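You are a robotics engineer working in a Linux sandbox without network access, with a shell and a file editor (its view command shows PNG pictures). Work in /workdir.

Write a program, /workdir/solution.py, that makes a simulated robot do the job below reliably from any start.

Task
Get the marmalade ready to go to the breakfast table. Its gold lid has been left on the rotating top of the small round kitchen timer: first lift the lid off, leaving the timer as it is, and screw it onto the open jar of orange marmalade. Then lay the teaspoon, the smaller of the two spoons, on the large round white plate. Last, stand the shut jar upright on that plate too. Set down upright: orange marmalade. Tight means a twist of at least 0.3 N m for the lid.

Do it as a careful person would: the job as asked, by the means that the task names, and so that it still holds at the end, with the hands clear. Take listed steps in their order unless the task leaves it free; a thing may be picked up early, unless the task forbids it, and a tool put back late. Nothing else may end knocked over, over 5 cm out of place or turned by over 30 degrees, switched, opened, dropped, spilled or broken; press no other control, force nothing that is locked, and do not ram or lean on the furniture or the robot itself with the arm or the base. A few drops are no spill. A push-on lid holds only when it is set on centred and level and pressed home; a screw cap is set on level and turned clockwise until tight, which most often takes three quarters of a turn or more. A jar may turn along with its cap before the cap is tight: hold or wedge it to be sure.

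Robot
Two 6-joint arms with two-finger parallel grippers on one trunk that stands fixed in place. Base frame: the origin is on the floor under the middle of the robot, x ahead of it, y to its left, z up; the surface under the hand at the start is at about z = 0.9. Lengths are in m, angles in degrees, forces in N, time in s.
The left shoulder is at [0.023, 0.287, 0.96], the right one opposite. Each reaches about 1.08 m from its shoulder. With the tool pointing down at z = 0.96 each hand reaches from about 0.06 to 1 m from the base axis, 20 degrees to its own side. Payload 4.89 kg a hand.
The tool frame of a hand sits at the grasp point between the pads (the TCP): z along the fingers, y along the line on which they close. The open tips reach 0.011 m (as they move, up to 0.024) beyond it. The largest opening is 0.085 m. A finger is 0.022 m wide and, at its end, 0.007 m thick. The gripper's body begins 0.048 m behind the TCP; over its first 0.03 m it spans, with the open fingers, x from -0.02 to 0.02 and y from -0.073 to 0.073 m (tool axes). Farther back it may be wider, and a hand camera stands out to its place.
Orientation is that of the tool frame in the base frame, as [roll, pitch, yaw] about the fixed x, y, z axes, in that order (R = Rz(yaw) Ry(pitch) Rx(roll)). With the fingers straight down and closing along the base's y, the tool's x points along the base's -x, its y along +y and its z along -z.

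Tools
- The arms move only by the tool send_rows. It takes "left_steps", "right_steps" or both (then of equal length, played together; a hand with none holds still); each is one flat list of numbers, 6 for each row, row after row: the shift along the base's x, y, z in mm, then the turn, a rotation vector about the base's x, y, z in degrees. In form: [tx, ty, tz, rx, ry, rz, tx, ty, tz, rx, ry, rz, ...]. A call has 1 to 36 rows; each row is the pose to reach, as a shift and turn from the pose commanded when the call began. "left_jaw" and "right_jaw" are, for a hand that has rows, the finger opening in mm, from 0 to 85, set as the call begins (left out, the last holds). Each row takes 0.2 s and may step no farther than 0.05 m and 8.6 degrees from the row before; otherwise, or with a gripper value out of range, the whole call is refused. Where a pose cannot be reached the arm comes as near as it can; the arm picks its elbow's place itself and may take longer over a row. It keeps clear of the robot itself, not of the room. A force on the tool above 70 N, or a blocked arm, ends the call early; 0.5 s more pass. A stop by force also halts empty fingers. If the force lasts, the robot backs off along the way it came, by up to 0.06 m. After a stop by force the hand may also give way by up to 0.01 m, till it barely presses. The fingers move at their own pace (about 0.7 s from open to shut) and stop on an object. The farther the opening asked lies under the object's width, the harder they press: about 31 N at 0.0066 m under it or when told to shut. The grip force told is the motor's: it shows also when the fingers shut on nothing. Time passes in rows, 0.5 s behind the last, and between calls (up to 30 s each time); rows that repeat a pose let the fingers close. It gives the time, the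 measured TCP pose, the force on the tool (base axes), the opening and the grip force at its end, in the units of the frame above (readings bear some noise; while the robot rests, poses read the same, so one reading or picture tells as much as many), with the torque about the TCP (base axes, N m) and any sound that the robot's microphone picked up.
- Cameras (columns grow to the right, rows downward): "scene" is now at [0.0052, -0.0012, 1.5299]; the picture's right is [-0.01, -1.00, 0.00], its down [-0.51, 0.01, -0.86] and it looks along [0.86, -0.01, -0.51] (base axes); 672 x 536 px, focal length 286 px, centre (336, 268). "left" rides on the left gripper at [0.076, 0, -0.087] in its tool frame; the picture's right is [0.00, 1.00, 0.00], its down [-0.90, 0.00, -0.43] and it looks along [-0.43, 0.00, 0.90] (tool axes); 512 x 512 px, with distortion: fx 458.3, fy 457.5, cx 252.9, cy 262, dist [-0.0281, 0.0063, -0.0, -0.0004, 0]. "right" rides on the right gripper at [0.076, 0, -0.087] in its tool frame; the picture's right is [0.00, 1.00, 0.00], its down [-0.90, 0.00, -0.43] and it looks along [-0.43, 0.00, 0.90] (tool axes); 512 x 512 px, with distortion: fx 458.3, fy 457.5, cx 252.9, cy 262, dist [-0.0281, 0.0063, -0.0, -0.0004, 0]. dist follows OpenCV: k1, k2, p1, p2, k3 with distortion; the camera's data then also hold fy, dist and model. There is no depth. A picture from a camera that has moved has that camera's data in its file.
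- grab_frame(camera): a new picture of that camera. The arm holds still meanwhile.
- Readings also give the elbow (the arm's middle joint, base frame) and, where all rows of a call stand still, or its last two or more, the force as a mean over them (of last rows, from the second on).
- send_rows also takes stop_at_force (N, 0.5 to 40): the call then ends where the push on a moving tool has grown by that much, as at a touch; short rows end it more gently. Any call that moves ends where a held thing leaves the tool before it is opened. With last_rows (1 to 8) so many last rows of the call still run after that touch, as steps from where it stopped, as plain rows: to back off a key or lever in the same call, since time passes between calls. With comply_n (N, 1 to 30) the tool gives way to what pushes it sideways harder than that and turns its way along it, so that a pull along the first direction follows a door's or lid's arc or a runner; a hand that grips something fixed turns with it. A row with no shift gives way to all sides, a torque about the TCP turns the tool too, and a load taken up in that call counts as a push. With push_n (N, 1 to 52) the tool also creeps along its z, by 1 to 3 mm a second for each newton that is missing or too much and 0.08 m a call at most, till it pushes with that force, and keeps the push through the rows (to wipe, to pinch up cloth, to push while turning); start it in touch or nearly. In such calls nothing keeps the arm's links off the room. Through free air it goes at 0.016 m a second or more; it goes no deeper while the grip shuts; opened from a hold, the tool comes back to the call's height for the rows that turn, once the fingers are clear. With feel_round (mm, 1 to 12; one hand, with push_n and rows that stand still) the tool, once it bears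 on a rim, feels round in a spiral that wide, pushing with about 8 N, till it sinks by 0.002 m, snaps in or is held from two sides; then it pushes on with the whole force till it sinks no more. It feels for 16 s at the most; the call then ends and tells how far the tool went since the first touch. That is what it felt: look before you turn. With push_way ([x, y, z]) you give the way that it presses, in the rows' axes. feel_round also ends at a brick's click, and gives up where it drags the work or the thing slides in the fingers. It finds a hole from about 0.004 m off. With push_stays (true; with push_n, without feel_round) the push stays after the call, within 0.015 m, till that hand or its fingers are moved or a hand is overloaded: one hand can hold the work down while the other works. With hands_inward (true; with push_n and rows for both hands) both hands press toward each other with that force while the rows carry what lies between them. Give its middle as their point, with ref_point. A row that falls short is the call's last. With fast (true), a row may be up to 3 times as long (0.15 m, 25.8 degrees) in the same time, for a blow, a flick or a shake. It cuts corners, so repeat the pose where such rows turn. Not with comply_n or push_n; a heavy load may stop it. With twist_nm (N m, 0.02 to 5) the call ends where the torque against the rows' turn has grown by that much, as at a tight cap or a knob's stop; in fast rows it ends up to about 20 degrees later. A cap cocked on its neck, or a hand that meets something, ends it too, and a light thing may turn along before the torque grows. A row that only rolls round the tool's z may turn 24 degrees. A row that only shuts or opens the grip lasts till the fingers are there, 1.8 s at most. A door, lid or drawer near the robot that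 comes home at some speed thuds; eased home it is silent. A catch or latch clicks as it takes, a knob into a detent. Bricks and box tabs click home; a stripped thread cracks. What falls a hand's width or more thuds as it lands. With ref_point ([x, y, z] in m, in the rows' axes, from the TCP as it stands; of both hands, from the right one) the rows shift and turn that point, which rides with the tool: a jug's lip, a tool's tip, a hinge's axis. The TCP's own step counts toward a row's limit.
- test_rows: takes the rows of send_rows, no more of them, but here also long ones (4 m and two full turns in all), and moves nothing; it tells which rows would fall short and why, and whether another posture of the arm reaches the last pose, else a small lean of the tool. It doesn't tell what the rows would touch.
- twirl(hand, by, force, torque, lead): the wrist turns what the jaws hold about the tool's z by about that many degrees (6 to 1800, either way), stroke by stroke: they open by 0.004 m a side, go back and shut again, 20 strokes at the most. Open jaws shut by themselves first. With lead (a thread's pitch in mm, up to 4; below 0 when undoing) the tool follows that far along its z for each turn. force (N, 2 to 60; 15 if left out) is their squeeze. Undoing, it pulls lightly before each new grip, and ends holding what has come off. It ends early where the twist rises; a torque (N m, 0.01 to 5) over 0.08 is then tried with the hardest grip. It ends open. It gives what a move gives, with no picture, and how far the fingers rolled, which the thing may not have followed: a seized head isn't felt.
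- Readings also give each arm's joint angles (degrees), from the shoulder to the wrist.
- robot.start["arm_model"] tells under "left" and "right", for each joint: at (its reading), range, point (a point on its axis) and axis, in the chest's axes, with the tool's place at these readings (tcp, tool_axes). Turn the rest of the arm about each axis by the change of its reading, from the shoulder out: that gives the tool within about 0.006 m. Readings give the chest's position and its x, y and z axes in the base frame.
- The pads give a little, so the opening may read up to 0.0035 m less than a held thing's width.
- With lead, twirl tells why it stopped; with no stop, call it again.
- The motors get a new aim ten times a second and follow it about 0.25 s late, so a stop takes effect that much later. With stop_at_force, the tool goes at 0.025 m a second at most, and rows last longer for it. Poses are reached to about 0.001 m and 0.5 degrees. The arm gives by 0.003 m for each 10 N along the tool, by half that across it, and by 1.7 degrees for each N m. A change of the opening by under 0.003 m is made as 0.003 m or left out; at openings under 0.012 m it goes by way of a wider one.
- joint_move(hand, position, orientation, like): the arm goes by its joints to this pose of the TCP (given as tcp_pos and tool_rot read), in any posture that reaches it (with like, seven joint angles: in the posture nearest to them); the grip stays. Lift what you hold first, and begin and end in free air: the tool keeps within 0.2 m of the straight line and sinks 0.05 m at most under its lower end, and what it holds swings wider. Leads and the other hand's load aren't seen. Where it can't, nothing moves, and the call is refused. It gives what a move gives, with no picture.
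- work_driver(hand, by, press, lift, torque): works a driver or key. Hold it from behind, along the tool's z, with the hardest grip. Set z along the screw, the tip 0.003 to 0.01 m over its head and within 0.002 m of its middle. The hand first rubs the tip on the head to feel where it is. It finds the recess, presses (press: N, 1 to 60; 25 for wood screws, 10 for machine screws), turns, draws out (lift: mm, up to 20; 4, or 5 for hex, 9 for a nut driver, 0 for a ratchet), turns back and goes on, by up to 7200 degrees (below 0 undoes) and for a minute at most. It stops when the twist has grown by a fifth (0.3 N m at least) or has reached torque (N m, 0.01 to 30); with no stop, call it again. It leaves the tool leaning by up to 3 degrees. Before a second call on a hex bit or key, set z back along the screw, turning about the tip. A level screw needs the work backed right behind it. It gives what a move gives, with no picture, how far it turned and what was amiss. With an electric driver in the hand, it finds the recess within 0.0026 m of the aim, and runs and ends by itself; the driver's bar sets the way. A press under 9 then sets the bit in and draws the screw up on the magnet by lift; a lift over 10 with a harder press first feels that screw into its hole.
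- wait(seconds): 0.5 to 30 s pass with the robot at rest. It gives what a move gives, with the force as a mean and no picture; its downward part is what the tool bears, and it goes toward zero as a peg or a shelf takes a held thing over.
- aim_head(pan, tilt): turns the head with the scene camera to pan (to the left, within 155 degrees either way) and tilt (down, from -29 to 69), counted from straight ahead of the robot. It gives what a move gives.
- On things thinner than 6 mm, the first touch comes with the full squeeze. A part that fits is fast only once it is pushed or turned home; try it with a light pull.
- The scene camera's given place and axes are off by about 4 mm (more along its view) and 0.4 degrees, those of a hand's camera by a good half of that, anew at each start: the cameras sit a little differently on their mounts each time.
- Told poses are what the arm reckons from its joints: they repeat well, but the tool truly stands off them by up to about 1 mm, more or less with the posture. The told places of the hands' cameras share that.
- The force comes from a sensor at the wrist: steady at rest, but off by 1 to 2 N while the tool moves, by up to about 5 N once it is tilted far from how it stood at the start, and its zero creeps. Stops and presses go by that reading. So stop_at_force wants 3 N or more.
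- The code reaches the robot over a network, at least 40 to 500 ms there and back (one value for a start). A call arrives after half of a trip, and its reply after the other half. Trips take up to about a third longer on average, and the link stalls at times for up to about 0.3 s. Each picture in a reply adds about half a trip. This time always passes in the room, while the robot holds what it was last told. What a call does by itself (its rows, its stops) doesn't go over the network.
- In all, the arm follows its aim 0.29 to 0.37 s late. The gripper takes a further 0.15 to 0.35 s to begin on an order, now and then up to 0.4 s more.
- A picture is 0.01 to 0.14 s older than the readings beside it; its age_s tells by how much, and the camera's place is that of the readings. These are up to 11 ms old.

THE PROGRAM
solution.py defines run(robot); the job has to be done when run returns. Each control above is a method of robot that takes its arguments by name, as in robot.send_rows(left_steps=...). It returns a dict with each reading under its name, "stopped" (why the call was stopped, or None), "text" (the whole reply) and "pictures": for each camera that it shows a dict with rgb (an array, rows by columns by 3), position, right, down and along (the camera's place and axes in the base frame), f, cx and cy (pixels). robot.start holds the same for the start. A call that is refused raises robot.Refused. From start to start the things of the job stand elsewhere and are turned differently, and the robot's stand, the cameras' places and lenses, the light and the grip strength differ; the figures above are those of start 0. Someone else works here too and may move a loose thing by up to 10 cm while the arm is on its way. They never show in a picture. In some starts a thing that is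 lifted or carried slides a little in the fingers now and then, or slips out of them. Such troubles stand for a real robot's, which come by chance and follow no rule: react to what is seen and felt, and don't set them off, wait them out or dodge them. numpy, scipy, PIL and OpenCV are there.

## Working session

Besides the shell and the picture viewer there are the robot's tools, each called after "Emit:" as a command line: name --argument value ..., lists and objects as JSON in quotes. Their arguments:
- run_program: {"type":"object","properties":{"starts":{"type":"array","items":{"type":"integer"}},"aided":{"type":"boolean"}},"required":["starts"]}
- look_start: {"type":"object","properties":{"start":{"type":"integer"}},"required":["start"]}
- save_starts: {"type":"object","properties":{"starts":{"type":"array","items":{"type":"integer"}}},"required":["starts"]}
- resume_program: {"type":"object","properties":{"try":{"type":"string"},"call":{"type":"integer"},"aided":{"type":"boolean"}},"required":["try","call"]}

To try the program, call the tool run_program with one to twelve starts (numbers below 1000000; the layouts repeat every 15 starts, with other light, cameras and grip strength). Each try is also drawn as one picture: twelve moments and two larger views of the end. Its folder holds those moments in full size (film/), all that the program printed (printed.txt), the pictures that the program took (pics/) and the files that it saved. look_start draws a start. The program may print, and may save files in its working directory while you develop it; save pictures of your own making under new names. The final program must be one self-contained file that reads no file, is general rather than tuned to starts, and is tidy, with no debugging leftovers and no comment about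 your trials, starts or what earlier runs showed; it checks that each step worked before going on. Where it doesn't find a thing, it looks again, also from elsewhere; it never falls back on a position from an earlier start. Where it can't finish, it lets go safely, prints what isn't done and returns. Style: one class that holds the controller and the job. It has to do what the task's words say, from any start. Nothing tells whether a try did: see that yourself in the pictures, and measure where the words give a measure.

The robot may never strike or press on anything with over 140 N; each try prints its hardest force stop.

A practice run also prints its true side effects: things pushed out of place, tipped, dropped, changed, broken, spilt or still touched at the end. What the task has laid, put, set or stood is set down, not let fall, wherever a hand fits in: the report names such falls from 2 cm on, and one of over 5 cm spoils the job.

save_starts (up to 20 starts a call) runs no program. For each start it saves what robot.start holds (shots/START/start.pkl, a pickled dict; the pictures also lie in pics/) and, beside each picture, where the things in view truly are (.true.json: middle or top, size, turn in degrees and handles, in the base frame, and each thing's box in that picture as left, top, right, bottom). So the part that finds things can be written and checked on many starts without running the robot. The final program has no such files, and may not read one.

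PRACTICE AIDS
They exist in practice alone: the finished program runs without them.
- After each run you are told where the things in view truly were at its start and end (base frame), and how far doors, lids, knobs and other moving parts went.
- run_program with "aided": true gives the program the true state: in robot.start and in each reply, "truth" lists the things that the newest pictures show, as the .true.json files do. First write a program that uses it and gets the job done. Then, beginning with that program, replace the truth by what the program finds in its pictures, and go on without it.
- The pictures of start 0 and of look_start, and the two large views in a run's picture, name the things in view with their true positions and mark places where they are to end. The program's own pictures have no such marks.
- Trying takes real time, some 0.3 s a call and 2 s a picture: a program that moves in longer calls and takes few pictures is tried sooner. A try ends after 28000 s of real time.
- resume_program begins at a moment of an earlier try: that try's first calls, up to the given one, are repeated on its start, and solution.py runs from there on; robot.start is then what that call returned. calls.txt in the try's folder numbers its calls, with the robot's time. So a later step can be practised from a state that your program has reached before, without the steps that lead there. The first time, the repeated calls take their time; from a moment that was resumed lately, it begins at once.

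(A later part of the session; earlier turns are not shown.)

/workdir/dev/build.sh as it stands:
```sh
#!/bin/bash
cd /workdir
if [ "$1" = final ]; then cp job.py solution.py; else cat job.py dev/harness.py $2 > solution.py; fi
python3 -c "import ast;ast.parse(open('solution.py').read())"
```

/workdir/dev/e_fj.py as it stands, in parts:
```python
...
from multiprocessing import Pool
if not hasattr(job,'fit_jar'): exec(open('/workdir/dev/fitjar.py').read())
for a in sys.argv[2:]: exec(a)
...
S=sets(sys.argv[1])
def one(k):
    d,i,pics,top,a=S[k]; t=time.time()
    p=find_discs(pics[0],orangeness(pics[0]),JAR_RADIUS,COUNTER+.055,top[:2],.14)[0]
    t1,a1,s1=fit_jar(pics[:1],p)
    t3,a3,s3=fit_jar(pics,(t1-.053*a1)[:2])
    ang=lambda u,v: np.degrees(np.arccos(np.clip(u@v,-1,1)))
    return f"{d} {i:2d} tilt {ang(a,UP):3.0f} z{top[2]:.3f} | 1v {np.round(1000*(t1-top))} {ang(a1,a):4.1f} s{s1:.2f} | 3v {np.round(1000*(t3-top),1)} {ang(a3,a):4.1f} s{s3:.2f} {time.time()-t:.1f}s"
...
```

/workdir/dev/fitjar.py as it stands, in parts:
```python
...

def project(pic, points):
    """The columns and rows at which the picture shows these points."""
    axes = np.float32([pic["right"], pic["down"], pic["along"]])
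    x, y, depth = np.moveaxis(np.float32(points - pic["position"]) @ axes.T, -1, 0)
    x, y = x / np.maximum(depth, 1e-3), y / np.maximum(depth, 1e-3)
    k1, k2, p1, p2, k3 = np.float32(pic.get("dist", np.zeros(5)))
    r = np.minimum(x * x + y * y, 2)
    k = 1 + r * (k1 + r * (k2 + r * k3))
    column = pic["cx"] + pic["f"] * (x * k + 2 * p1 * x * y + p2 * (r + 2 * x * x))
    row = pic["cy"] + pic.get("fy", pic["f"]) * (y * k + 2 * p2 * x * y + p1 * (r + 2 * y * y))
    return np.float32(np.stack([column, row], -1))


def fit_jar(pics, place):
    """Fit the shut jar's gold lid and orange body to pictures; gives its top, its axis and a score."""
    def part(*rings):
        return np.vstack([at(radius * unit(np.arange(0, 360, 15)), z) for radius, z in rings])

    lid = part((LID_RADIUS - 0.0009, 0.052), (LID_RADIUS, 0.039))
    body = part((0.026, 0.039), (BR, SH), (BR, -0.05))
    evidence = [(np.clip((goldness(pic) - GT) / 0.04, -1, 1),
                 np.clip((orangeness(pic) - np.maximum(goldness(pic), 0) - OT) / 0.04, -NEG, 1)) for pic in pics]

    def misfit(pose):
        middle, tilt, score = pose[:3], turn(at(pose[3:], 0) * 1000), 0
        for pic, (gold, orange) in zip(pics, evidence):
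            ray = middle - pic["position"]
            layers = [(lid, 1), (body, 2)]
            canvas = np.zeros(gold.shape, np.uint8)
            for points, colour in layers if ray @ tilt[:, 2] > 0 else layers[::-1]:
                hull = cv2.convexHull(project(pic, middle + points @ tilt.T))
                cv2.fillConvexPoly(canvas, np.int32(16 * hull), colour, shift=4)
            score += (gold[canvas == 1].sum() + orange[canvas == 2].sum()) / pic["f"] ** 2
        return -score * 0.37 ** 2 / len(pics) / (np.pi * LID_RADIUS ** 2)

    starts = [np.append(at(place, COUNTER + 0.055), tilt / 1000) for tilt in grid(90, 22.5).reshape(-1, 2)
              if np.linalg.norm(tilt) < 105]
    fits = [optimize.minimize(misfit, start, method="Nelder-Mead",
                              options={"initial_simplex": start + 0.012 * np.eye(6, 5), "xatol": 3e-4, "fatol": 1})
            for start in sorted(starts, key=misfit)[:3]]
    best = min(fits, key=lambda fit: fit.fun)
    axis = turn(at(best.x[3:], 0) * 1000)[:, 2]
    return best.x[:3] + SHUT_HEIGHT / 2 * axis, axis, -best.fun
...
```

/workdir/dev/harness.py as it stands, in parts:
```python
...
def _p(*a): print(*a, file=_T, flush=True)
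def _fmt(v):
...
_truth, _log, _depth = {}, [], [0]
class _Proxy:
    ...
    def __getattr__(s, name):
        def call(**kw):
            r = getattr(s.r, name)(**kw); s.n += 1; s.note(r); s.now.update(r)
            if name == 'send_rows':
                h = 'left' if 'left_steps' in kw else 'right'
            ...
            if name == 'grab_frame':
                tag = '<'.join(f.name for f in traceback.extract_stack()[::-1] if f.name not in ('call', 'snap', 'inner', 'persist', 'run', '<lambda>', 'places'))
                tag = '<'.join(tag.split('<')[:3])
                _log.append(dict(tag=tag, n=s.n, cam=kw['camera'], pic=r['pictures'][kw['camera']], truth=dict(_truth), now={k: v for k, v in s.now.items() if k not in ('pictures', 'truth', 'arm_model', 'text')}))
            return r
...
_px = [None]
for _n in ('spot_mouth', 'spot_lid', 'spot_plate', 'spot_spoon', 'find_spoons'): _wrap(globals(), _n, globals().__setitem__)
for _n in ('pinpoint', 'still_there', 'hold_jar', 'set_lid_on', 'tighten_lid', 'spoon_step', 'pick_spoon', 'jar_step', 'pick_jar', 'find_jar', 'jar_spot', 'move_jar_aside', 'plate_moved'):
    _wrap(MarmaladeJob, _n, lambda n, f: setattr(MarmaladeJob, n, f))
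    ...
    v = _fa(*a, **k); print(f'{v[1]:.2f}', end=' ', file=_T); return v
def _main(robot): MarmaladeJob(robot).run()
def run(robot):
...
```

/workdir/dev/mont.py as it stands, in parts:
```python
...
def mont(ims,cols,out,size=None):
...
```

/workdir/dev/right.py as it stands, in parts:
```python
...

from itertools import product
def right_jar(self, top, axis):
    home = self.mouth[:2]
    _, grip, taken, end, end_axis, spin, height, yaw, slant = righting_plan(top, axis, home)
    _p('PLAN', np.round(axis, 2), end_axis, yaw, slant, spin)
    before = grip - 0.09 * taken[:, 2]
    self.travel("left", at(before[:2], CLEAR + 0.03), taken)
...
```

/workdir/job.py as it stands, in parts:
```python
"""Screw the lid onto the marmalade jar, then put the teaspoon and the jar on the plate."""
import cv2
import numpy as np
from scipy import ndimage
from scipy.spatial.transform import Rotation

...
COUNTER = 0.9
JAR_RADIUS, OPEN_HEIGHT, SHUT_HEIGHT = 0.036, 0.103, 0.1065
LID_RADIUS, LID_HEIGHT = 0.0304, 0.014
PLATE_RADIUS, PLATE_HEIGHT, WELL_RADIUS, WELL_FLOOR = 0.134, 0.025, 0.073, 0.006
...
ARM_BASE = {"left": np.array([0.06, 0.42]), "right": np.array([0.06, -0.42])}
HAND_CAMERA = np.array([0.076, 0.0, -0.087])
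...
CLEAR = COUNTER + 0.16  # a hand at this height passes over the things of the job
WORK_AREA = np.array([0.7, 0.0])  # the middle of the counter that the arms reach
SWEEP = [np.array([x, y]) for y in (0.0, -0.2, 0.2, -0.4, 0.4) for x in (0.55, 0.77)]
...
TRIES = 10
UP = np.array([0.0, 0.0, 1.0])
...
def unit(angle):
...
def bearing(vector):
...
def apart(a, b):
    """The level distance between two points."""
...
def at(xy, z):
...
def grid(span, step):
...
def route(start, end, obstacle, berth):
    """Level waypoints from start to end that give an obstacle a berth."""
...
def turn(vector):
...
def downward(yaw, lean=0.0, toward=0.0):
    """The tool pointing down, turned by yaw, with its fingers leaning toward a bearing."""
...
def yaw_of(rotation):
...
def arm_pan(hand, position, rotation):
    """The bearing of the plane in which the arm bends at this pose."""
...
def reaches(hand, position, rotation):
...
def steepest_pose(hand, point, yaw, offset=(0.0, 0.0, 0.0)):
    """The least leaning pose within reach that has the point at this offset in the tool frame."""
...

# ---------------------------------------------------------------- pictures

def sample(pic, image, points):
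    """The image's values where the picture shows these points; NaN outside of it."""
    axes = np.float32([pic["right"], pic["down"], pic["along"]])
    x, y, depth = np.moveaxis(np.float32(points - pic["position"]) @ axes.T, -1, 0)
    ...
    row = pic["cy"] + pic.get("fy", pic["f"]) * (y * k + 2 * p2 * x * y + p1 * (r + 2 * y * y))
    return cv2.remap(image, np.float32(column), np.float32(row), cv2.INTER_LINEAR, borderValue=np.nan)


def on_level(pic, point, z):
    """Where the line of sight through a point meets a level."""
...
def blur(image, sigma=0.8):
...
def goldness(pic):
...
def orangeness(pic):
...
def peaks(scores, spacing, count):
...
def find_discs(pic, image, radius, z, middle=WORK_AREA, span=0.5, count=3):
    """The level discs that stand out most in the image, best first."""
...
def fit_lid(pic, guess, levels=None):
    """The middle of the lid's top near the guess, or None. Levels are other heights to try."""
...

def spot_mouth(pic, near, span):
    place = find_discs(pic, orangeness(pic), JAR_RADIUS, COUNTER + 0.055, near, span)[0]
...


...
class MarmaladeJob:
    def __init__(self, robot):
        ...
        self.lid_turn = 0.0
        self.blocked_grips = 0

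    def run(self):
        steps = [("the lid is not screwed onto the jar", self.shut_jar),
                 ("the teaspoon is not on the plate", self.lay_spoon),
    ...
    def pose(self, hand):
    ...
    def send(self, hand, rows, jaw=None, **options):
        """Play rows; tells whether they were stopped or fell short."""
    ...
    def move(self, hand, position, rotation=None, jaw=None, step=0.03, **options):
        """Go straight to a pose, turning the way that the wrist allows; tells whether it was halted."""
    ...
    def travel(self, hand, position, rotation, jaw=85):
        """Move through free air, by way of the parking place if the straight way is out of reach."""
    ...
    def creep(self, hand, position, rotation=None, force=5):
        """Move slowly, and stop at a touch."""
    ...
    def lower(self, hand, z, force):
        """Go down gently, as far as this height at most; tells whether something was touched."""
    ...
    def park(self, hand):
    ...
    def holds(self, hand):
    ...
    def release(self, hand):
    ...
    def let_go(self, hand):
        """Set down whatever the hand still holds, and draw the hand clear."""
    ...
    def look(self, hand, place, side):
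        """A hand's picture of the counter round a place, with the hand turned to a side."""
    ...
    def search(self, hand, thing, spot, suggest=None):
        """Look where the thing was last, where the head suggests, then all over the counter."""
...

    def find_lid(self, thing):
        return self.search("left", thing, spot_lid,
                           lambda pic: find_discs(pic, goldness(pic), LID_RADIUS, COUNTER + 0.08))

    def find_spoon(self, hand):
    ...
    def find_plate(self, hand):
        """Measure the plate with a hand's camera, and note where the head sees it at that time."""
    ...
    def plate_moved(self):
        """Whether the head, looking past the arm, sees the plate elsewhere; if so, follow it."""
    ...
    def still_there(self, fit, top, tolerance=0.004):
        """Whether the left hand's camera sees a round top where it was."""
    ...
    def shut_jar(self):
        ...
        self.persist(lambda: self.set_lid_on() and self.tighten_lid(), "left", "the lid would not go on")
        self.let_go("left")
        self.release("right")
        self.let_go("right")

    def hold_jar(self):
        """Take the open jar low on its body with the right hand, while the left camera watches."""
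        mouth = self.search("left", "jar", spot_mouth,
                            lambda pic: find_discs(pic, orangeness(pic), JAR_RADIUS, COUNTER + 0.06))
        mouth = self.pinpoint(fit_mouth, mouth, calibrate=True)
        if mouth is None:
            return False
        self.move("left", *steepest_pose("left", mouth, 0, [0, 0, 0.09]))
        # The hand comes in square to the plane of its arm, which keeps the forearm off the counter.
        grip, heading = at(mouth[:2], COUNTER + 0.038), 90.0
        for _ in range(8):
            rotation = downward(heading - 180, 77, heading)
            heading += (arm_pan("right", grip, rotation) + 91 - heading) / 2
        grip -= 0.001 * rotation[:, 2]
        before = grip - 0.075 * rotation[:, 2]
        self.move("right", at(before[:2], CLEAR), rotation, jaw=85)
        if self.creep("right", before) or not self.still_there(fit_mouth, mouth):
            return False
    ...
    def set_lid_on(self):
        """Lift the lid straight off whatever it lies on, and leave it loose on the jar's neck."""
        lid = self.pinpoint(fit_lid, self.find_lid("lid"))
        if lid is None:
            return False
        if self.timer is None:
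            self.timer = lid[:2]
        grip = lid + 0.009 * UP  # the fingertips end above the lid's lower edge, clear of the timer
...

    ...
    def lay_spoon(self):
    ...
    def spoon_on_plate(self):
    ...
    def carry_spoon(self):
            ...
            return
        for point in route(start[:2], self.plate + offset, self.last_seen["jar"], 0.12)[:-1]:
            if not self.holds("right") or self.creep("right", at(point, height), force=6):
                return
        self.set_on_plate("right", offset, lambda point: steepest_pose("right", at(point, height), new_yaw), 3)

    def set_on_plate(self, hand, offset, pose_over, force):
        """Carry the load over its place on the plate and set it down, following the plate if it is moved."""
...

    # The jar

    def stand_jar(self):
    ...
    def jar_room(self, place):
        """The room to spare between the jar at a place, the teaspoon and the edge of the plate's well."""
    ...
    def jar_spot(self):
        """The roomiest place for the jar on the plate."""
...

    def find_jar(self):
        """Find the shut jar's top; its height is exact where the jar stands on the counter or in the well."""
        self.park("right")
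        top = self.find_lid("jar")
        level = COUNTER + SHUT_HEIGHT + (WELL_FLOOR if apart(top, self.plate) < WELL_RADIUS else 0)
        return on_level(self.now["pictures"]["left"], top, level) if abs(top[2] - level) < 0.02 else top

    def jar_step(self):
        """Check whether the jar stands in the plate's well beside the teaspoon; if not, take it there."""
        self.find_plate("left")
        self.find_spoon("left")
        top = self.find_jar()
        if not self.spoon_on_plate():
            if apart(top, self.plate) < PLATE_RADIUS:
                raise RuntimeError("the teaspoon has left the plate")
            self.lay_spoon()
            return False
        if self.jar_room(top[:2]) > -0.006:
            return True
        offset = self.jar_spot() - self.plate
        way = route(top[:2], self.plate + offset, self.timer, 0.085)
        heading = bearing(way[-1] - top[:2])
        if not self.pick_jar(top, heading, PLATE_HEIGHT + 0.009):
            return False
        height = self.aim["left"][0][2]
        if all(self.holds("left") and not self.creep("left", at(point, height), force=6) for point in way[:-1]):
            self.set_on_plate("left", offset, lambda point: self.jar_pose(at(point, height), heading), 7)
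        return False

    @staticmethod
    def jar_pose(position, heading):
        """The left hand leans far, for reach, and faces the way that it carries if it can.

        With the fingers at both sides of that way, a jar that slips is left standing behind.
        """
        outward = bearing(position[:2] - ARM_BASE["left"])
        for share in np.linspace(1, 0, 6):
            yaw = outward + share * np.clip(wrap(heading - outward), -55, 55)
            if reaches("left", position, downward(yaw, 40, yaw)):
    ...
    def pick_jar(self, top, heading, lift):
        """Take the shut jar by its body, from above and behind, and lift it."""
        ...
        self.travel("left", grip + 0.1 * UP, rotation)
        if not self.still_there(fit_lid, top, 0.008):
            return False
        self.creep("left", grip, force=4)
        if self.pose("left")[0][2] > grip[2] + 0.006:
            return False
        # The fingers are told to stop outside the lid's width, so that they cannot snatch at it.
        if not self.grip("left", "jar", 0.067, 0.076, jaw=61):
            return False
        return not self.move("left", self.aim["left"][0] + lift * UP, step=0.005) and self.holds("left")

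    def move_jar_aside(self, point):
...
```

```bash
cd /workdir; cat > dev/e_fj2.py <<'E'
import sys; sys.argv=[sys.argv[0]]+sys.argv[1:]
ks=[int(k) for k in sys.argv[2].split(',')]; sys.argv=sys.argv[:2]
exec(open('/workdir/dev/e_fj.py').read().split("def one")[0])
from mont import mont
ims=[]
for k in ks:
    d,i,pics,top,a=S[k]
    R=Rotation.align_vectors([a],[UP])[0].as_matrix()
    for pic in pics:
        c=project(pic,top-.05*a); g=goldness(pic); o=orangeness(pic)
        e1=np.clip((g-.06)/.04,-1,1); e2=np.clip((o-np.maximum(g,0)-.06)/.04,-1,1)
        for im in (pic['rgb'][:,:,::-1].copy(), np.uint8(np.dstack([g*0,(e1+1)*127,(e2+1)*127]))):
            im=cv2.resize(im,None,fx=2,fy=2)
            for r,z in ((.0304,0),(.0304,-.014),(.036,-.03),(.036,-.1065)):
                p=project(pic,top+at(r*unit(np.arange(0,360,8)),z)@R.T)*2+.5
                for q in p: cv2.circle(im,tuple(int(v) for v in q),1,(255,255,0),-1)
            ims.append(cv2.getRectSubPix(im,(330,330),(float(2*c[0]),float(2*c[1]))))
mont(ims,6,'/tmp/m.png',(300,300))
E
python3 dev/e_fj2.py '01[678]_*,02[234]_*' 0,8,18,19
```

```text
(no output)
```

View /tmp/m.png

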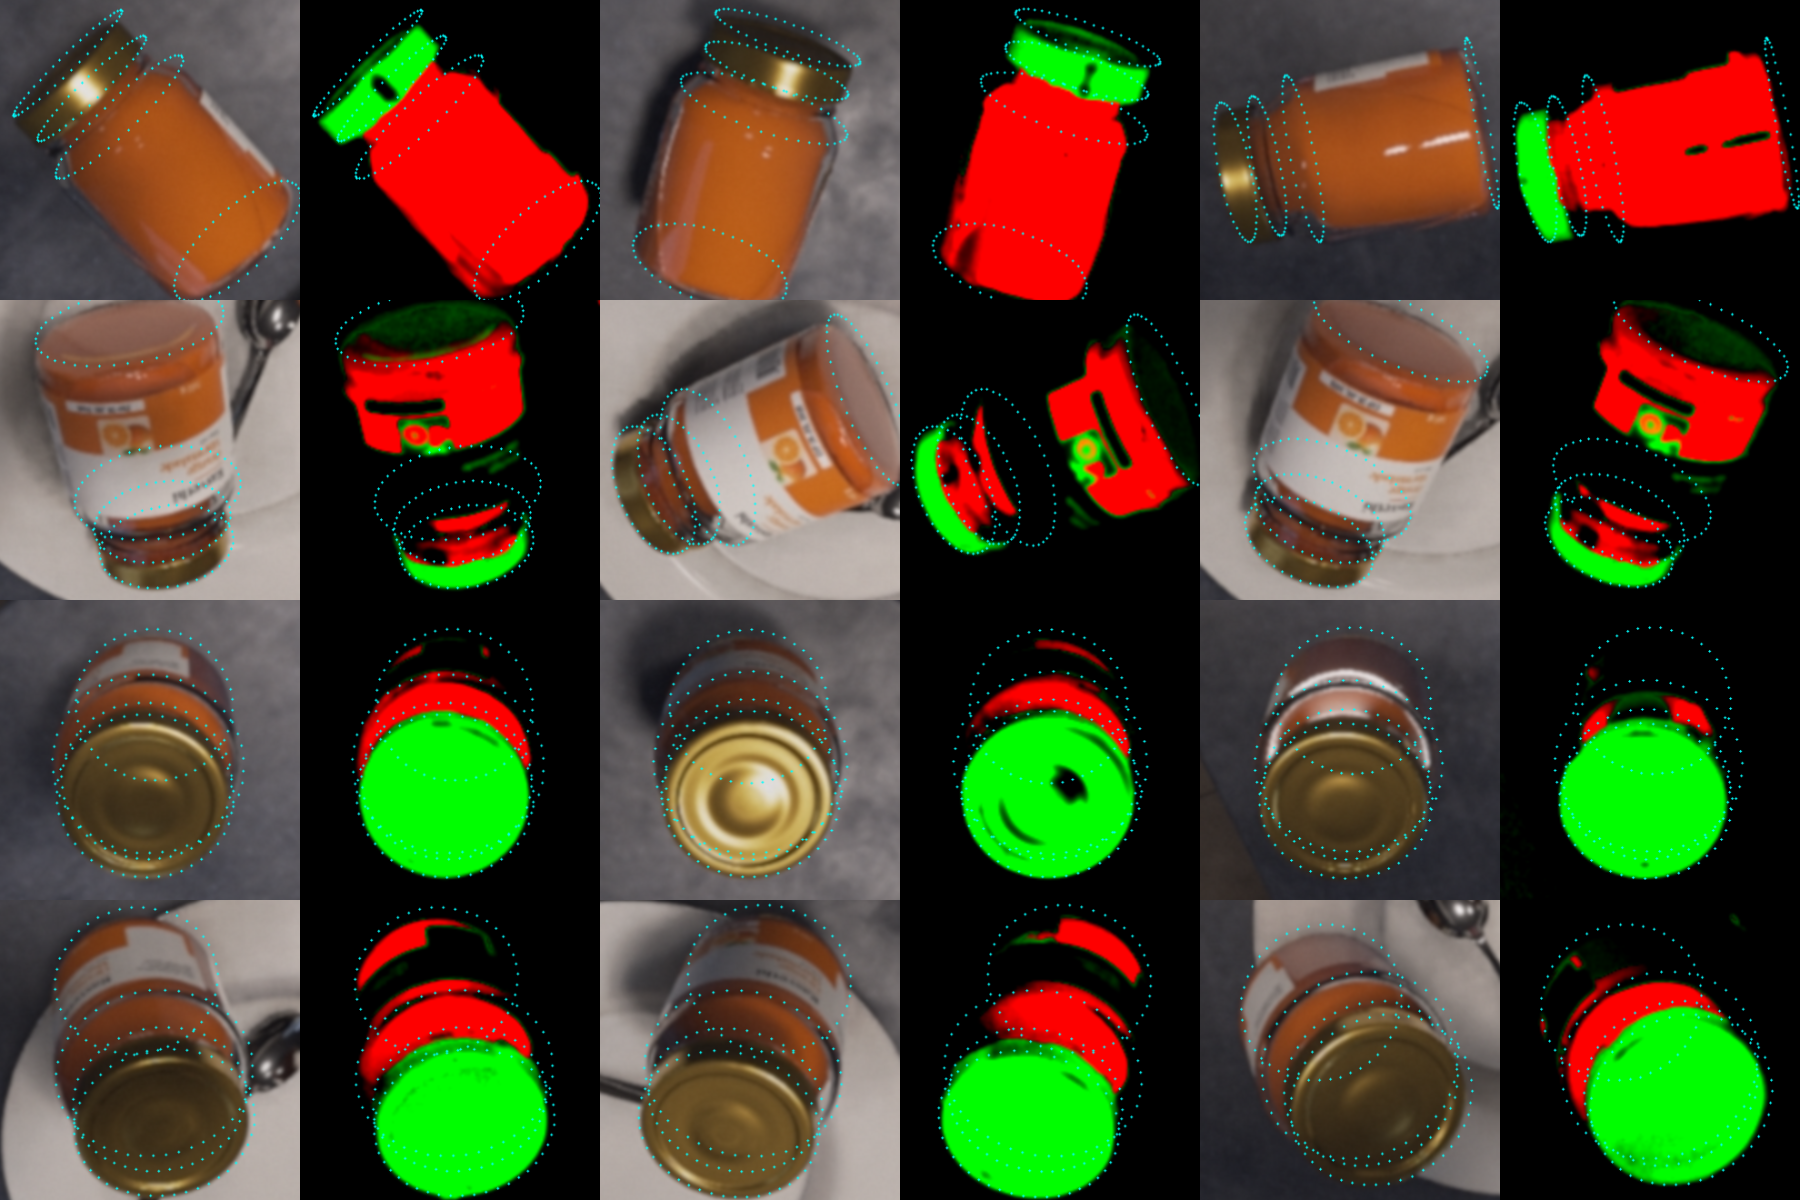

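```bash
cd /workdir; python3 - <<'E'
s=open('dev/fitjar.py').read()
s=s[:s.index('def fit_jar')]+'''def fit_jar(pics, near, span):
    """Fit the shut jar's gold lid and orange body to pictures; gives its top, its axis and a score."""
    def rings(*sizes):
        return np.vstack([at(radius * unit(np.arange(0, 360, 15)), -depth) for radius, depth in sizes])

    parts = [rings((LID_RADIUS - 0.0009, 0.001), (LID_RADIUS, LID_HEIGHT)),
             rings((0.025, LID_HEIGHT), (BR, SH), (BR, BOT))]
    evidence = []
    for pic in pics:
        gold = goldness(pic)
        orange = orangeness(pic) - np.maximum(gold, 0)
        evidence.append((LW * np.clip((gold - GT) / 0.04, -LN, 1), np.clip((orange - OT) / 0.04, -NEG, 1)))

    def misfit(pose):
        top, tilt, score = pose[:3], turn(at(pose[3:], 0) * TS), 0
        for pic, images in zip(pics, evidence):
            canvas = np.zeros(pic["rgb"].shape[:2], np.uint8)
            for index in (0, 1) if (top - pic["position"]) @ tilt[:, 2] > 0 else (1, 0):
                hull = cv2.convexHull(project(pic, top + parts[index] @ tilt.T))
                cv2.fillConvexPoly(canvas, np.int32(16 * hull), index + 1, shift=4)
            score += sum(image[canvas == index + 1].sum() for index, image in enumerate(images))
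        return -score / len(pics) / 5000

    places = at(near + grid(span, 0.003), COUNTER + 0.07)
    lid = places.reshape(-1, 3)[np.nan_to_num(sample(pics[0], blur(np.maximum(evidence[0][0], 0), 16), places)).argmax()]
    starts = []
    for tilt in grid(90, 15).reshape(-1, 2):
        x, y, z = turn(at(tilt, 0))[:, 2]
        if z > -0.2:
            height = COUNTER + 0.1 * z + JAR_RADIUS * np.hypot(x, y) + 0.005
            starts.append(np.append(on_level(pics[0], lid, height) + 0.006 * np.array([x, y, z]), tilt / TS))
    def refine(start, size):
        return optimize.minimize(misfit, start, method="Nelder-Mead",
                              options={"initial_simplex": start + size * np.eye(6, 5), "xatol": 3e-4, "fatol": 1})
    best = min((refine(start, 0.01) for start in sorted(starts, key=misfit)[:NS]), key=lambda fit: fit.fun)
    best = refine(best.x, -0.005)
    return best.x[:3], turn(at(best.x[3:], 0) * TS)[:, 2], -best.fun
BR, SH, BOT, GT, OT, NEG, LW, LN, TS, NS = 0.032, 0.03, 0.102, 0.06, 0.05, 0.1, 1, 1, 1500, 3
'''
open('dev/fitjar.py','w').write(s)
s=open('dev/e_fj.py').read()
a=s.index('    p=find_discs'); b=s.index('    ang=')
s=s[:a]+'''    t1,a1,s1=fit_jar(pics[:1],top[:2]+(.02,-.03),.14)
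    t3,a3,s3=fit_jar(pics,t1[:2],.06)
'''+s[b:]
s=s.replace('Pool(4)','Pool(2)')
open('dev/e_fj.py','w').write(s)
E
OMP_NUM_THREADS=1 python3 dev/e_fj.py '01[678]_*,02[234]_*'
```

```text
016_start47  0 tilt  90 z0.936 | 1v [ 4. -4. -5.]  5.9 s2.00 | 3v [ 3.9 -0.6  2.7]  9.2 s1.92 0.7s
017_start47  0 tilt   0 z1.007 | 1v [ 4. -5. -8.]  3.2 s1.53 | 3v [ 1.1 -2.4  3.3]  8.8 s1.36 0.6s
018_start47  0 tilt  10 z1.025 | 1v [ 6. -5. -7.]  3.0 s1.71 | 3v [ 1.9 -1.8  2.4]  6.2 s1.63 0.6s
022_start47  0 tilt   9 z1.029 | 1v [ 5. -3. -6.]  3.3 s1.78 | 3v [ 2.  -0.7  3. ]  6.5 s1.70 0.6s
022_start47  1 tilt   0 z1.007 | 1v [ 4. -5. -8.]  4.1 s1.56 | 3v [ 1.  -2.6  4. ]  9.5 s1.33 0.6s
022_start47  2 tilt  90 z0.936 | 1v [0. 0. 5.]  0.7 s1.72 | 3v [5.  1.5 2.8] 11.7 s1.71 0.7s
022_start47  3 tilt  90 z0.936 | 1v [ 4. -2. -3.]  6.7 s1.72 | 3v [4.4 1.2 4.4] 12.0 s1.75 0.7s
022_start47  4 tilt   0 z1.007 | 1v [ 5. -5. -7.]  3.5 s1.55 | 3v [ 1.6 -2.9  4. ]  8.2 s1.35 0.6s
022_start47  5 tilt  90 z0.942 | 1v [  6.  -4. -13.] 14.6 s0.86 | 3v [-1.5  1.  -5.7] 20.4 s0.83 0.8s
022_start47  6 tilt  90 z0.941 | 1v [-9.  2. -1.] 27.0 s0.73 | 3v [ 1.4  0.2 -6.5] 15.9 s0.79 0.7s
022_start47  7 tilt  90 z0.941 | 1v [-10.   1.   5.] 18.3 s0.77 | 3v [-3.1  0.5 -1.6] 16.6 s0.75 0.8s
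022_start47  8 tilt  90 z0.941 | 1v [  5.  -4. -13.] 19.3 s0.72 | 3v [-1.8  0.9 -4.9] 20.1 s0.75 0.8s
023_start53  0 tilt   8 z1.015 | 1v [ 3. -3. -8.]  1.3 s1.57 | 3v [ 0.5 -0.7 -1.5]  3.4 s1.52 0.6s
023_start53  1 tilt   0 z1.007 | 1v [ 2. -4. -7.]  3.2 s1.48 | 3v [-0.  -1.4 -0.6]  4.0 s1.33 0.6s
023_start53  2 tilt  90 z0.936 | 1v [ 1. -1.  3.]  5.7 s1.48 | 3v [ 0.9 -0.6  1.1]  4.7 s1.37 0.6s
024_start47  0 tilt  28 z1.013 | 1v [ 4. -3. -2.]  2.9 s1.64 | 3v [1.5 0.2 2.1]  3.6 s1.43 0.6s
024_start47  1 tilt   0 z1.007 | 1v [ 4. -5. -7.]  3.6 s1.50 | 3v [ 1.  -2.4  3.4]  8.7 s1.31 0.6s
024_start47  2 tilt  90 z0.936 | 1v [ 1. -1.  3.]  1.9 s1.58 | 3v [3.5 1.1 3.8] 10.1 s1.56 0.6s
024_start47  3 tilt   0 z1.007 | 1v [ 4. -5. -8.]  3.9 s1.53 | 3v [ 2.3 -1.7  3.7]  9.6 s1.24 0.6s
024_start47  4 tilt   8 z1.028 | 1v [ 6. -4. -6.]  4.2 s1.66 | 3v [ 1.9 -0.7  3.3]  7.7 s1.60 0.6s
024_start47  5 tilt   0 z1.007 | 1v [ 5. -4. -8.]  3.5 s1.50 | 3v [ 2.2 -1.5  3.6]  8.9 s1.23 0.6s
024_start47  6 tilt  90 z0.936 | 1v [ 2. -0.  7.]  6.5 s1.99 | 3v [3.1 0.5 2.5]  6.5 s1.63 0.6s
024_start47  7 tilt   0 z1.007 | 1v [ 5. -5. -9.]  2.7 s1.52 | 3v [ 1.2 -2.4  4.1]  7.9 s1.32 0.6s
024_start47  8 tilt   1 z1.024 | 1v [ 6. -4. -8.]  2.6 s1.60 | 3v [ 1.7 -1.3  3. ]  7.4 s1.43 0.6s
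024_start47  9 tilt   6 z1.015 | 1v [ 5. -4. -6.]  1.3 s1.46 | 3v [ 1.4 -0.9  2.6]  5.8 s1.38 0.6s
024_start47 10 tilt   0 z1.007 | 1v [ 5. -5. -8.]  2.2 s1.45 | 3v [ 2.3 -1.7  4.1] 10.1 s1.30 0.6s
024_start47 11 tilt   0 z1.007 | 1v [  5.  -5. -10.]  1.6 s1.42 | 3v [ 1.7 -1.9  3. ] 10.1 s1.30 0.6s
024_start47 12 tilt   0 z1.007 | 1v [  5.  -6. -10.]  2.3 s1.49 | 3v [ 2.  -2.5  3.4]  9.4 s1.28 0.6s
```

```bash
cd /workdir; python3 - <<'E'
s=open('job.py').read()
s=s.replace('''import cv2
import numpy as np
from scipy import ndimage
''','''from itertools import product

import cv2
import numpy as np
from scipy import ndimage, optimize
''')
s=s.replace('''on the plate."""
from itertools''','''on the plate."""
from itertools''')
# project / sample
s=s.replace('''def sample(pic, image, points):
    """The image's values where the picture shows these points; NaN outside of it."""
''','''def project(pic, points):
    """The columns and rows at which the picture shows these points."""
''')
s=s.replace('''    return cv2.remap(image, np.float32(column), np.float32(row), cv2.INTER_LINEAR, borderValue=np.nan)
''','''    return np.float32(np.stack([column, row], -1))


def sample(pic, image, points):
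    """The image's values where the picture shows these points; NaN outside of it."""
    return cv2.remap(image, project(pic, points), None, cv2.INTER_LINEAR, borderValue=np.nan)
''')
s=s.replace('''def spot_mouth(pic, near, span):''','''def fit_jar(pics, near, span):
    """Fit the shut jar, standing, tilted or lying, to its gold and orange; gives its top, its axis and a score."""
    parts = [np.vstack([at(radius * unit(np.arange(0, 360, 15)), -depth) for radius, depth in rings])
             for rings in ([(LR - 0.001, 0.001), (LR, LID_HEIGHT)], [(0.025, LID_HEIGHT), (BR, SH), (BR, BOT)])]
    evidence = [(LW * np.clip((goldness(pic) - GT) / 0.04, -LN, 1),
                 np.clip((orangeness(pic) - np.maximum(goldness(pic), 0) - OT) / 0.04, -NEG, 1)) for pic in pics]

    def tilted(lean):
        angle = 1500 * np.linalg.norm(lean)
        return turn(at(unit(bearing(lean)), 0) * (90 if angle > 55 else angle))

    def misfit(pose):
        top, tilt, score = pose[:3], tilted(pose[3:]), 0
        for pic, images in zip(pics, evidence):
            canvas = np.zeros(images[0].shape, np.uint8)
            for index in (0, 1) if (top - pic["position"]) @ tilt[:, 2] > 0 else (1, 0):
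                outline = cv2.convexHull(project(pic, top + parts[index] @ tilt.T))
                cv2.fillConvexPoly(canvas, np.int32(16 * outline), index + 1, shift=4)
            score += images[0][canvas == 1].sum() + images[1][canvas == 2].sum()
        return -score / len(pics) / 5000

    def refine(pose, size):
        options = {"initial_simplex": pose + size * np.eye(6, 5), "xatol": 3e-4, "fatol": 1}
        return optimize.minimize(misfit, pose, method="Nelder-Mead", options=options).x

    places = at(near + grid(span, 0.003), COUNTER + 0.07)
    golden = np.nan_to_num(sample(pics[0], blur(np.maximum(evidence[0][0], 0), 16), places))
    lid, guesses = places[peaks(golden, 3, 1)[0]], []
    for lean in grid(0.05, 0.01).reshape(-1, 2):
        axis = tilted(lean)[:, 2]
        height = COUNTER + 0.1 * axis[2] + JAR_RADIUS * np.hypot(*axis[:2]) + 0.005
        guesses.append(np.append(on_level(pics[0], lid, height) + 0.006 * axis, lean))
    best = refine(min((refine(guess, 0.01) for guess in sorted(guesses, key=misfit)[:NS]), key=misfit), -0.005)
    return best[:3], tilted(best[3:])[:, 2], -misfit(best)
LR, BR, SH, BOT, GT, OT, NEG, LW, LN, NS = 0.0298, 0.032, 0.03, 0.102, 0.06, 0.05, 0.1, 1, 1, 3


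def spot_jar(pic, near, span):
    top, _, score = fit_jar([pic], near, span)
    return top if score > 0.4 else None


def spot_mouth(pic, near, span):''')
s=s.replace('''# ---------------------------------------------------------------- pictures
''','''def approach(position, rotation):
    """The places from which the hand comes to a pose along its fingers: high above, then close behind."""
    behind = position - 0.09 * rotation[:, 2]
    return at(behind[:2], CLEAR + 0.03), behind


def handy(position, rotation):
    """Whether the left hand can come to this pose at the jar and leave it, clear of the counter."""
    return (rotation[2, 2] < -0.45 and abs(rotation[2, 1]) < 0.4
            and (position + rotation @ HAND_CAMERA)[2] > COUNTER + 0.065
            and abs(yaw_of(rotation) - arm_pan("left", position, rotation)) < 160
            and all(reaches("left", point, rotation) for point in (position, approach(position, rotation)[0])))


def righting_plans(top, axis, place):
    """Ways to take the jar across its body and set it down at a place: (merit, grip pose, last pose).

    Standing it up is best; next best is to lay it with its lid toward the arm, ready to be stood up.
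    A lying jar is taken at its centre of mass, or it would swivel in the fingers.
    """
    tilt = Rotation.align_vectors([axis], [UP])[0].as_matrix()
    depth, slants = (0.034, (40, 50, 25, -40)) if axis[2] > 0.7 else (0.058, (-60, -75, 90, -90, 105, -105, 120, -120))
    wanted = at(unit(bearing(ARM_BASE["left"] - place)), 5)
    endings = [(tilt.T, at(place, COUNTER + SHUT_HEIGHT - depth)), (np.eye(3), at(place, COUNTER + JAR_RADIUS))]
    for slant, yaw in product(slants, range(0, 360, 10)):
        rotation = tilt @ downward(yaw, slant, yaw)
        grip = top - depth * axis - 0.006 * rotation[:, 2]
        if not handy(grip, rotation):
            continue
        effort = abs(rotation[2, 1]) + abs(abs(slant) - 40) / 200 + abs(yaw_of(rotation)) / 1000
        for (righted, end), spin in product(endings, range(-135, 136, 45)):
            change = turn(spin * UP) @ righted
            if handy(end, change @ rotation):
                yield wanted @ change @ axis - effort - abs(spin) / 500, (grip, rotation), (end, change @ rotation)


# ---------------------------------------------------------------- pictures
''')
a=s.index('    def find_jar(self):'); b=s.index('    @staticmethod')
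s=s[:a]+'''    def find_jar(self):
        """The shut jar's top and axis, measured from three sides."""
        self.park("right")
        top = self.search("left", "jar", spot_jar,
                          lambda pic: find_discs(pic, orangeness(pic), JAR_RADIUS, COUNTER + 0.06))
        pics = [self.look("left", top[:2], side) for side in (0, -70, 70)]
        top, axis, _ = fit_jar(pics, top[:2], 0.06)
        level = COUNTER + SHUT_HEIGHT + (WELL_FLOOR if apart(top, self.plate) < WELL_RADIUS else 0)
        flat = axis[2] > 0.95 and (self.jar_set_down or not self.near_plate(top))
        lid = fit_lid(pics[0], top) if flat else None
        return (top, axis) if lid is None else (on_level(pics[0], lid, level), UP)

    def near_plate(self, point):
        return apart(point, self.plate) < PLATE_RADIUS + 0.016

    def jar_step(self):
        """Check whether the jar was set down well beside the teaspoon; if not, take it there."""
        self.find_plate("left")
        top, axis = self.find_jar()
        set_down, self.jar_set_down = self.jar_set_down, False
        if axis[2] < 0.95 or self.near_plate(top) and not set_down:
            self.bring_jar_back(top, axis)
            return False
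        self.find_spoon("left")
        if self.near_plate(top):
            return self.spoon_on_plate() and self.jar_room(top[:2]) > -0.006
        if not self.spoon_on_plate():
            self.lay_spoon()
            return False
        offset = self.jar_spot() - self.plate
        way = route(top[:2], self.plate + offset, self.timer, 0.085)
        heading = bearing(way[-1] - top[:2])
        if self.pick_jar(top, heading, CARRY) and self.carry("left", way[:-1]):
            height = self.aim["left"][0][2]
            self.jar_set_down = self.set_on_plate("left", offset, lambda xy: self.jar_pose(at(xy, height), heading), 7)
        return False

'''+s[b:]
s=s.replace('''        top = self.find_jar()
        def merit''','''        top, _ = self.find_jar()

        def merit''')
s=s.replace('''        self.let_go("left")


def run(robot):''','''        self.let_go("left")

    def bring_jar_back(self, top, axis):
        """Take the jar from wherever it has ended up, in any attitude, back to the counter where it stood."""
        away = self.mouth[:2] - self.plate
        place = self.plate + max(np.linalg.norm(away), PLATE_RADIUS + 0.08) * unit(bearing(away))
        plans = list(righting_plans(top, axis, place))
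        if not plans:
            raise RuntimeError("the jar lies out of reach")
        _, (grip, rotation), (end, last_rotation) = max(plans, key=lambda plan: plan[0])
        above, behind = approach(grip, rotation)
        self.travel("left", above, rotation)
        if self.creep("left", behind, rotation) or not self.take_jar(grip):
            return
        bottom = top[2] - SHUT_HEIGHT * axis[2] - JAR_RADIUS * np.hypot(*axis[:2])
        if (not self.move("left", grip + max(COUNTER + CARRY - bottom, 0.015) * UP, step=0.005)
                and self.carry("left", route(grip[:2], place, self.timer, 0.12))):
            self.move("left", end + CARRY * UP, last_rotation, step=0.003)


def run(robot):''')
s=s.replace('''        if not self.still_there(fit_lid, top, 0.008):
            return False
        self.creep("left", grip, force=4)
        if self.pose("left")[0][2] > grip[2] + 0.006:
            return False
        # The fingers are told to stop outside the lid's width, so that they cannot snatch at it.
        if not self.grip("left", "jar", 0.067, 0.076, jaw=61):
            return False
        return not self.move("left", self.aim["left"][0] + lift * UP, step=0.005) and self.holds("left")
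''','''        if not self.still_there(fit_lid, top, 0.008) or not self.take_jar(grip):
            return False
        return not self.move("left", self.aim["left"][0] + lift * UP, step=0.005) and self.holds("left")

    def take_jar(self, grip):
        """Ease the fingers round the jar and shut them, but only to the lid's width, so they cannot snatch at it."""
        self.creep("left", grip, force=4)
        return self.pose("left")[0][2] < grip[2] + 0.006 and self.grip("left", "jar", 0.067, 0.076, jaw=61)
''')
s=s.replace('''        for point in route(start[:2], self.plate + offset, self.last_seen["jar"], 0.12)[:-1]:
            if not self.holds("right") or self.creep("right", at(point, height), force=6):
                return
        self.set_on_plate("right", offset, lambda point: steepest_pose("right", at(point, height), new_yaw), 3)
''','''        if self.carry("right", route(start[:2], self.plate + offset, self.last_seen["jar"], 0.12)[:-1]):
            self.set_on_plate("right", offset, lambda xy: steepest_pose("right", at(xy, height), new_yaw), 3)
''')
a=s.index('    def set_on_plate('); b=s.index('    # The jar\n')
s=s[:a]+'''    def carry(self, hand, way):
        """Carry the load level through waypoints; tells whether it got there."""
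        for point in way:
            if not self.holds(hand) or self.creep(hand, at(point, self.aim[hand][0][2]), force=6):
                return False
        return self.holds(hand)

    def set_on_plate(self, hand, offset, pose_over, force):
        """Set the load down at its place on the plate, following the plate if it is moved; tells whether it did."""
        for _ in range(TRIES):
            if not self.holds(hand) or self.creep(hand, *pose_over(self.plate + offset), force=6):
                return False
            if self.plate_moved():
                continue
            over = self.aim[hand][0]
            if not self.holds(hand) or not self.lower(hand, over[2] - 0.045, force):
                return False
            if not self.plate_moved():
                held = self.holds(hand)
                self.release(hand)
                return held
            self.move(hand, over, step=0.01)
        return False

'''+s[b:]
s=s.replace('''        self.blocked_grips = 0

''','''        self.blocked_grips = 0
        self.jar_set_down = False

''',1)
s=s.replace('''WORK_AREA = np''','''CARRY = PLATE_HEIGHT + 0.009  # how far the jar is lifted
WORK_AREA = np''')
s=s.replace('''    def find_lid(self, thing):
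        return self.search("left", thing, spot_lid,''','''    def find_lid(self):
        return self.search("left", "lid", spot_lid,''').replace('self.find_lid("lid")','self.find_lid()')
s=s.replace('''        if self.timer is None:
''','''        if self.timer is None or 0.04 < lid[2] - COUNTER < 0.09:
''')
open('job.py','w').write(s)
h=open('dev/harness.py').read()
h=h.replace("('spot_mouth', 'spot_lid',","('spot_mouth', 'spot_lid', 'fit_jar',").replace("'move_jar_aside', 'plate_moved'","'move_jar_aside', 'plate_moved', 'bring_jar_back', 'set_on_plate'")
h=h.replace("def _main(robot): MarmaladeJob(robot).run()","""_jobs = []
_init = MarmaladeJob.__init__
def _i2(self, r): _init(self, r); _jobs.append(self)
MarmaladeJob.__init__ = _i2
def _main(robot): MarmaladeJob(robot).run()""")
h=h.replace("_log.append(dict(tag=tag,","_log.append(dict(tag=tag, shift=_jobs[0].camera_shift['left'].copy(),")
h=h.replace("'<lambda>', 'places'))","'<lambda>', 'places', '<listcomp>'))")
open('dev/harness.py','w').write(h)
E
cat > dev/x6.py <<'E'
_drops = [2]
_sop = MarmaladeJob.set_on_plate
def _sop2(self, hand, offset, pose_over, force):
    if hand == 'left' and _drops[0] > 0:
        _drops[0] -= 1
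        r = np.random.default_rng().uniform(0.06, 0.16)
        start, end = self.aim[hand][0][:2], self.plate + offset
        pts = start + np.linspace(0, 1, 400)[:, None] * (end - start)
        p = pts[np.argmin(abs(np.linalg.norm(pts - self.plate, axis=1) - r))]
        if self.creep(hand, *pose_over(p), force=6): return False
        self.send(hand, [np.zeros(6)] * 2, 75)
        self.send(hand, [np.zeros(6)] * 2)
        self.held[hand] = ("jar", 1, 85)
        _p('DROP', round(r, 3))
        return False
    return _sop(self, hand, offset, pose_over, force)
MarmaladeJob.set_on_plate = _sop2
_fj = MarmaladeJob.find_jar
def _fj2(self):
    t, a = _fj(self)
    c, l = np.array(_truth['orange marmalade jar']['centre']), np.array(_truth['lid']['centre'])
    ta = (l - c) / np.linalg.norm(l - c)
    _p('JARFIT tilt', _truth['lid'].get('tilt'), 'top', _fmt(l + .007 * ta), 'err', np.round(1000 * (t - l - .007 * ta), 1), round(np.degrees(np.arccos(min(1, a @ ta))), 1))
    return t, a
MarmaladeJob.find_jar = _fj2
E
dev/build.sh dev dev/x6.py; OMP_NUM_THREADS=1 python3 dev/e_fj.py '01[678]_*,02[234]_*' | cut -c1-120
```

```text
016_start47  0 tilt  90 z0.936 | 1v [ 1. -3.  5.]  1.5 s1.97 | 3v [ 0.3 -1.1  6.3]  0.9 s1.91 0.6s
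017_start47  0 tilt   0 z1.007 | 1v [ 3. -4. -3.]  2.9 s1.53 | 3v [ 0.  -1.5  5.2]  3.7 s1.40 0.5s
018_start47  0 tilt  10 z1.025 | 1v [ 4. -3. -3.]  2.1 s1.71 | 3v [ 1.2 -1.2  3.2]  4.4 s1.65 0.5s
022_start47  0 tilt   9 z1.029 | 1v [ 5. -2. -4.]  3.5 s1.78 | 3v [ 1.4 -0.1  3.8]  4.9 s1.73 0.5s
022_start47  1 tilt   0 z1.007 | 1v [ 3. -3. -3.]  2.7 s1.56 | 3v [ 0.9 -1.1  5. ]  3.4 s1.37 0.6s
022_start47  2 tilt  90 z0.936 | 1v [ 0. -0.  5.]  0.9 s1.73 | 3v [ 0.7 -0.6  6.1]  0.9 s1.70 0.5s
022_start47  3 tilt  90 z0.936 | 1v [-0. -0.  6.]  1.1 s1.73 | 3v [ 0.3 -1.3  7.1]  1.3 s1.74 0.5s
022_start47  4 tilt   0 z1.007 | 1v [ 3. -3. -1.]  2.5 s1.55 | 3v [ 1.  -2.   5.2]  4.5 s1.40 0.5s
022_start47  5 tilt  90 z0.942 | 1v [ 7. -4. -4.]  0.5 s0.83 | 3v [ 2.1 -2.3  3.4]  1.6 s0.80 0.6s
022_start47  6 tilt  90 z0.941 | 1v [ 6. -4. -2.]  1.0 s0.68 | 3v [ 3.8 -1.6  1.6]  1.4 s0.77 0.6s
022_start47  7 tilt  90 z0.941 | 1v [-1. -0.  7.]  0.4 s0.74 | 3v [ 0.1 -1.5  5.9]  1.3 s0.73 0.6s
022_start47  8 tilt  90 z0.941 | 1v [ 9. -5. -5.]  0.9 s0.68 | 3v [ 3.5 -1.3  1.8]  0.9 s0.73 0.6s
023_start53  0 tilt   8 z1.015 | 1v [ 1. -2. -4.]  0.8 s1.57 | 3v [-0.  -0.4 -1. ]  2.0 s1.54 0.6s
023_start53  1 tilt   0 z1.007 | 1v [-0. -2. -2.]  2.2 s1.48 | 3v [-0.3 -1.3 -0. ]  3.3 s1.35 0.6s
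023_start53  2 tilt  90 z0.936 | 1v [-1. -2.  1.]  0.7 s1.47 | 3v [-0.6 -1.3  3.1]  0.8 s1.36 0.5s
024_start47  0 tilt  28 z1.013 | 1v [ 2. -2. -0.]  2.2 s1.65 | 3v [0.5 0.3 3.8]  3.0 s1.45 0.5s
024_start47  1 tilt   0 z1.007 | 1v [ 3. -4. -3.]  2.7 s1.50 | 3v [ 0.6 -1.4  4.3]  5.6 s1.35 0.5s
024_start47  2 tilt  90 z0.936 | 1v [-0. -0.  6.]  0.3 s1.58 | 3v [ 0.2 -1.   6.8]  0.1 s1.55 0.5s
024_start47  3 tilt   0 z1.007 | 1v [ 3. -3. -4.]  2.6 s1.54 | 3v [ 1.5 -1.2  4.1]  4.6 s1.28 0.6s
024_start47  4 tilt   8 z1.028 | 1v [ 4. -2. -2.]  3.4 s1.66 | 3v [ 1.3 -0.2  4. ]  5.2 s1.63 0.5s
024_start47  5 tilt   0 z1.007 | 1v [ 3. -3. -2.]  2.6 s1.51 | 3v [ 0.7 -1.1  4.6]  4.8 s1.27 0.5s
024_start47  6 tilt  90 z0.936 | 1v [ 1. -2.  5.]  1.3 s1.96 | 3v [0.5 0.6 5.9]  0.2 s1.61 0.5s
024_start47  7 tilt   0 z1.007 | 1v [ 3. -3. -3.]  3.0 s1.52 | 3v [ 0.9 -1.4  5.1]  4.9 s1.37 0.6s
024_start47  8 tilt   1 z1.024 | 1v [ 4. -3. -4.]  3.7 s1.60 | 3v [ 1.  -0.5  3.8]  3.3 s1.46 0.6s
024_start47  9 tilt   6 z1.015 | 1v [ 3. -3. -2.]  1.1 s1.46 | 3v [ 0.6 -0.5  3.3]  3.3 s1.41 0.5s
024_start47 10 tilt   0 z1.007 | 1v [ 3. -3. -3.]  1.4 s1.46 | 3v [ 1.2 -1.1  4.6]  4.3 s1.34 0.6s
024_start47 11 tilt   0 z1.007 | 1v [ 3. -3. -6.]  3.5 s1.42 | 3v [ 0.5 -0.6  4.2]  3.2 s1.33 0.6s
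024_start47 12 tilt   0 z1.007 | 1v [ 3. -4. -4.]  2.2 s1.49 | 3v [ 1.1 -1.8  4.6]  4.7 s1.32 0.6s
```

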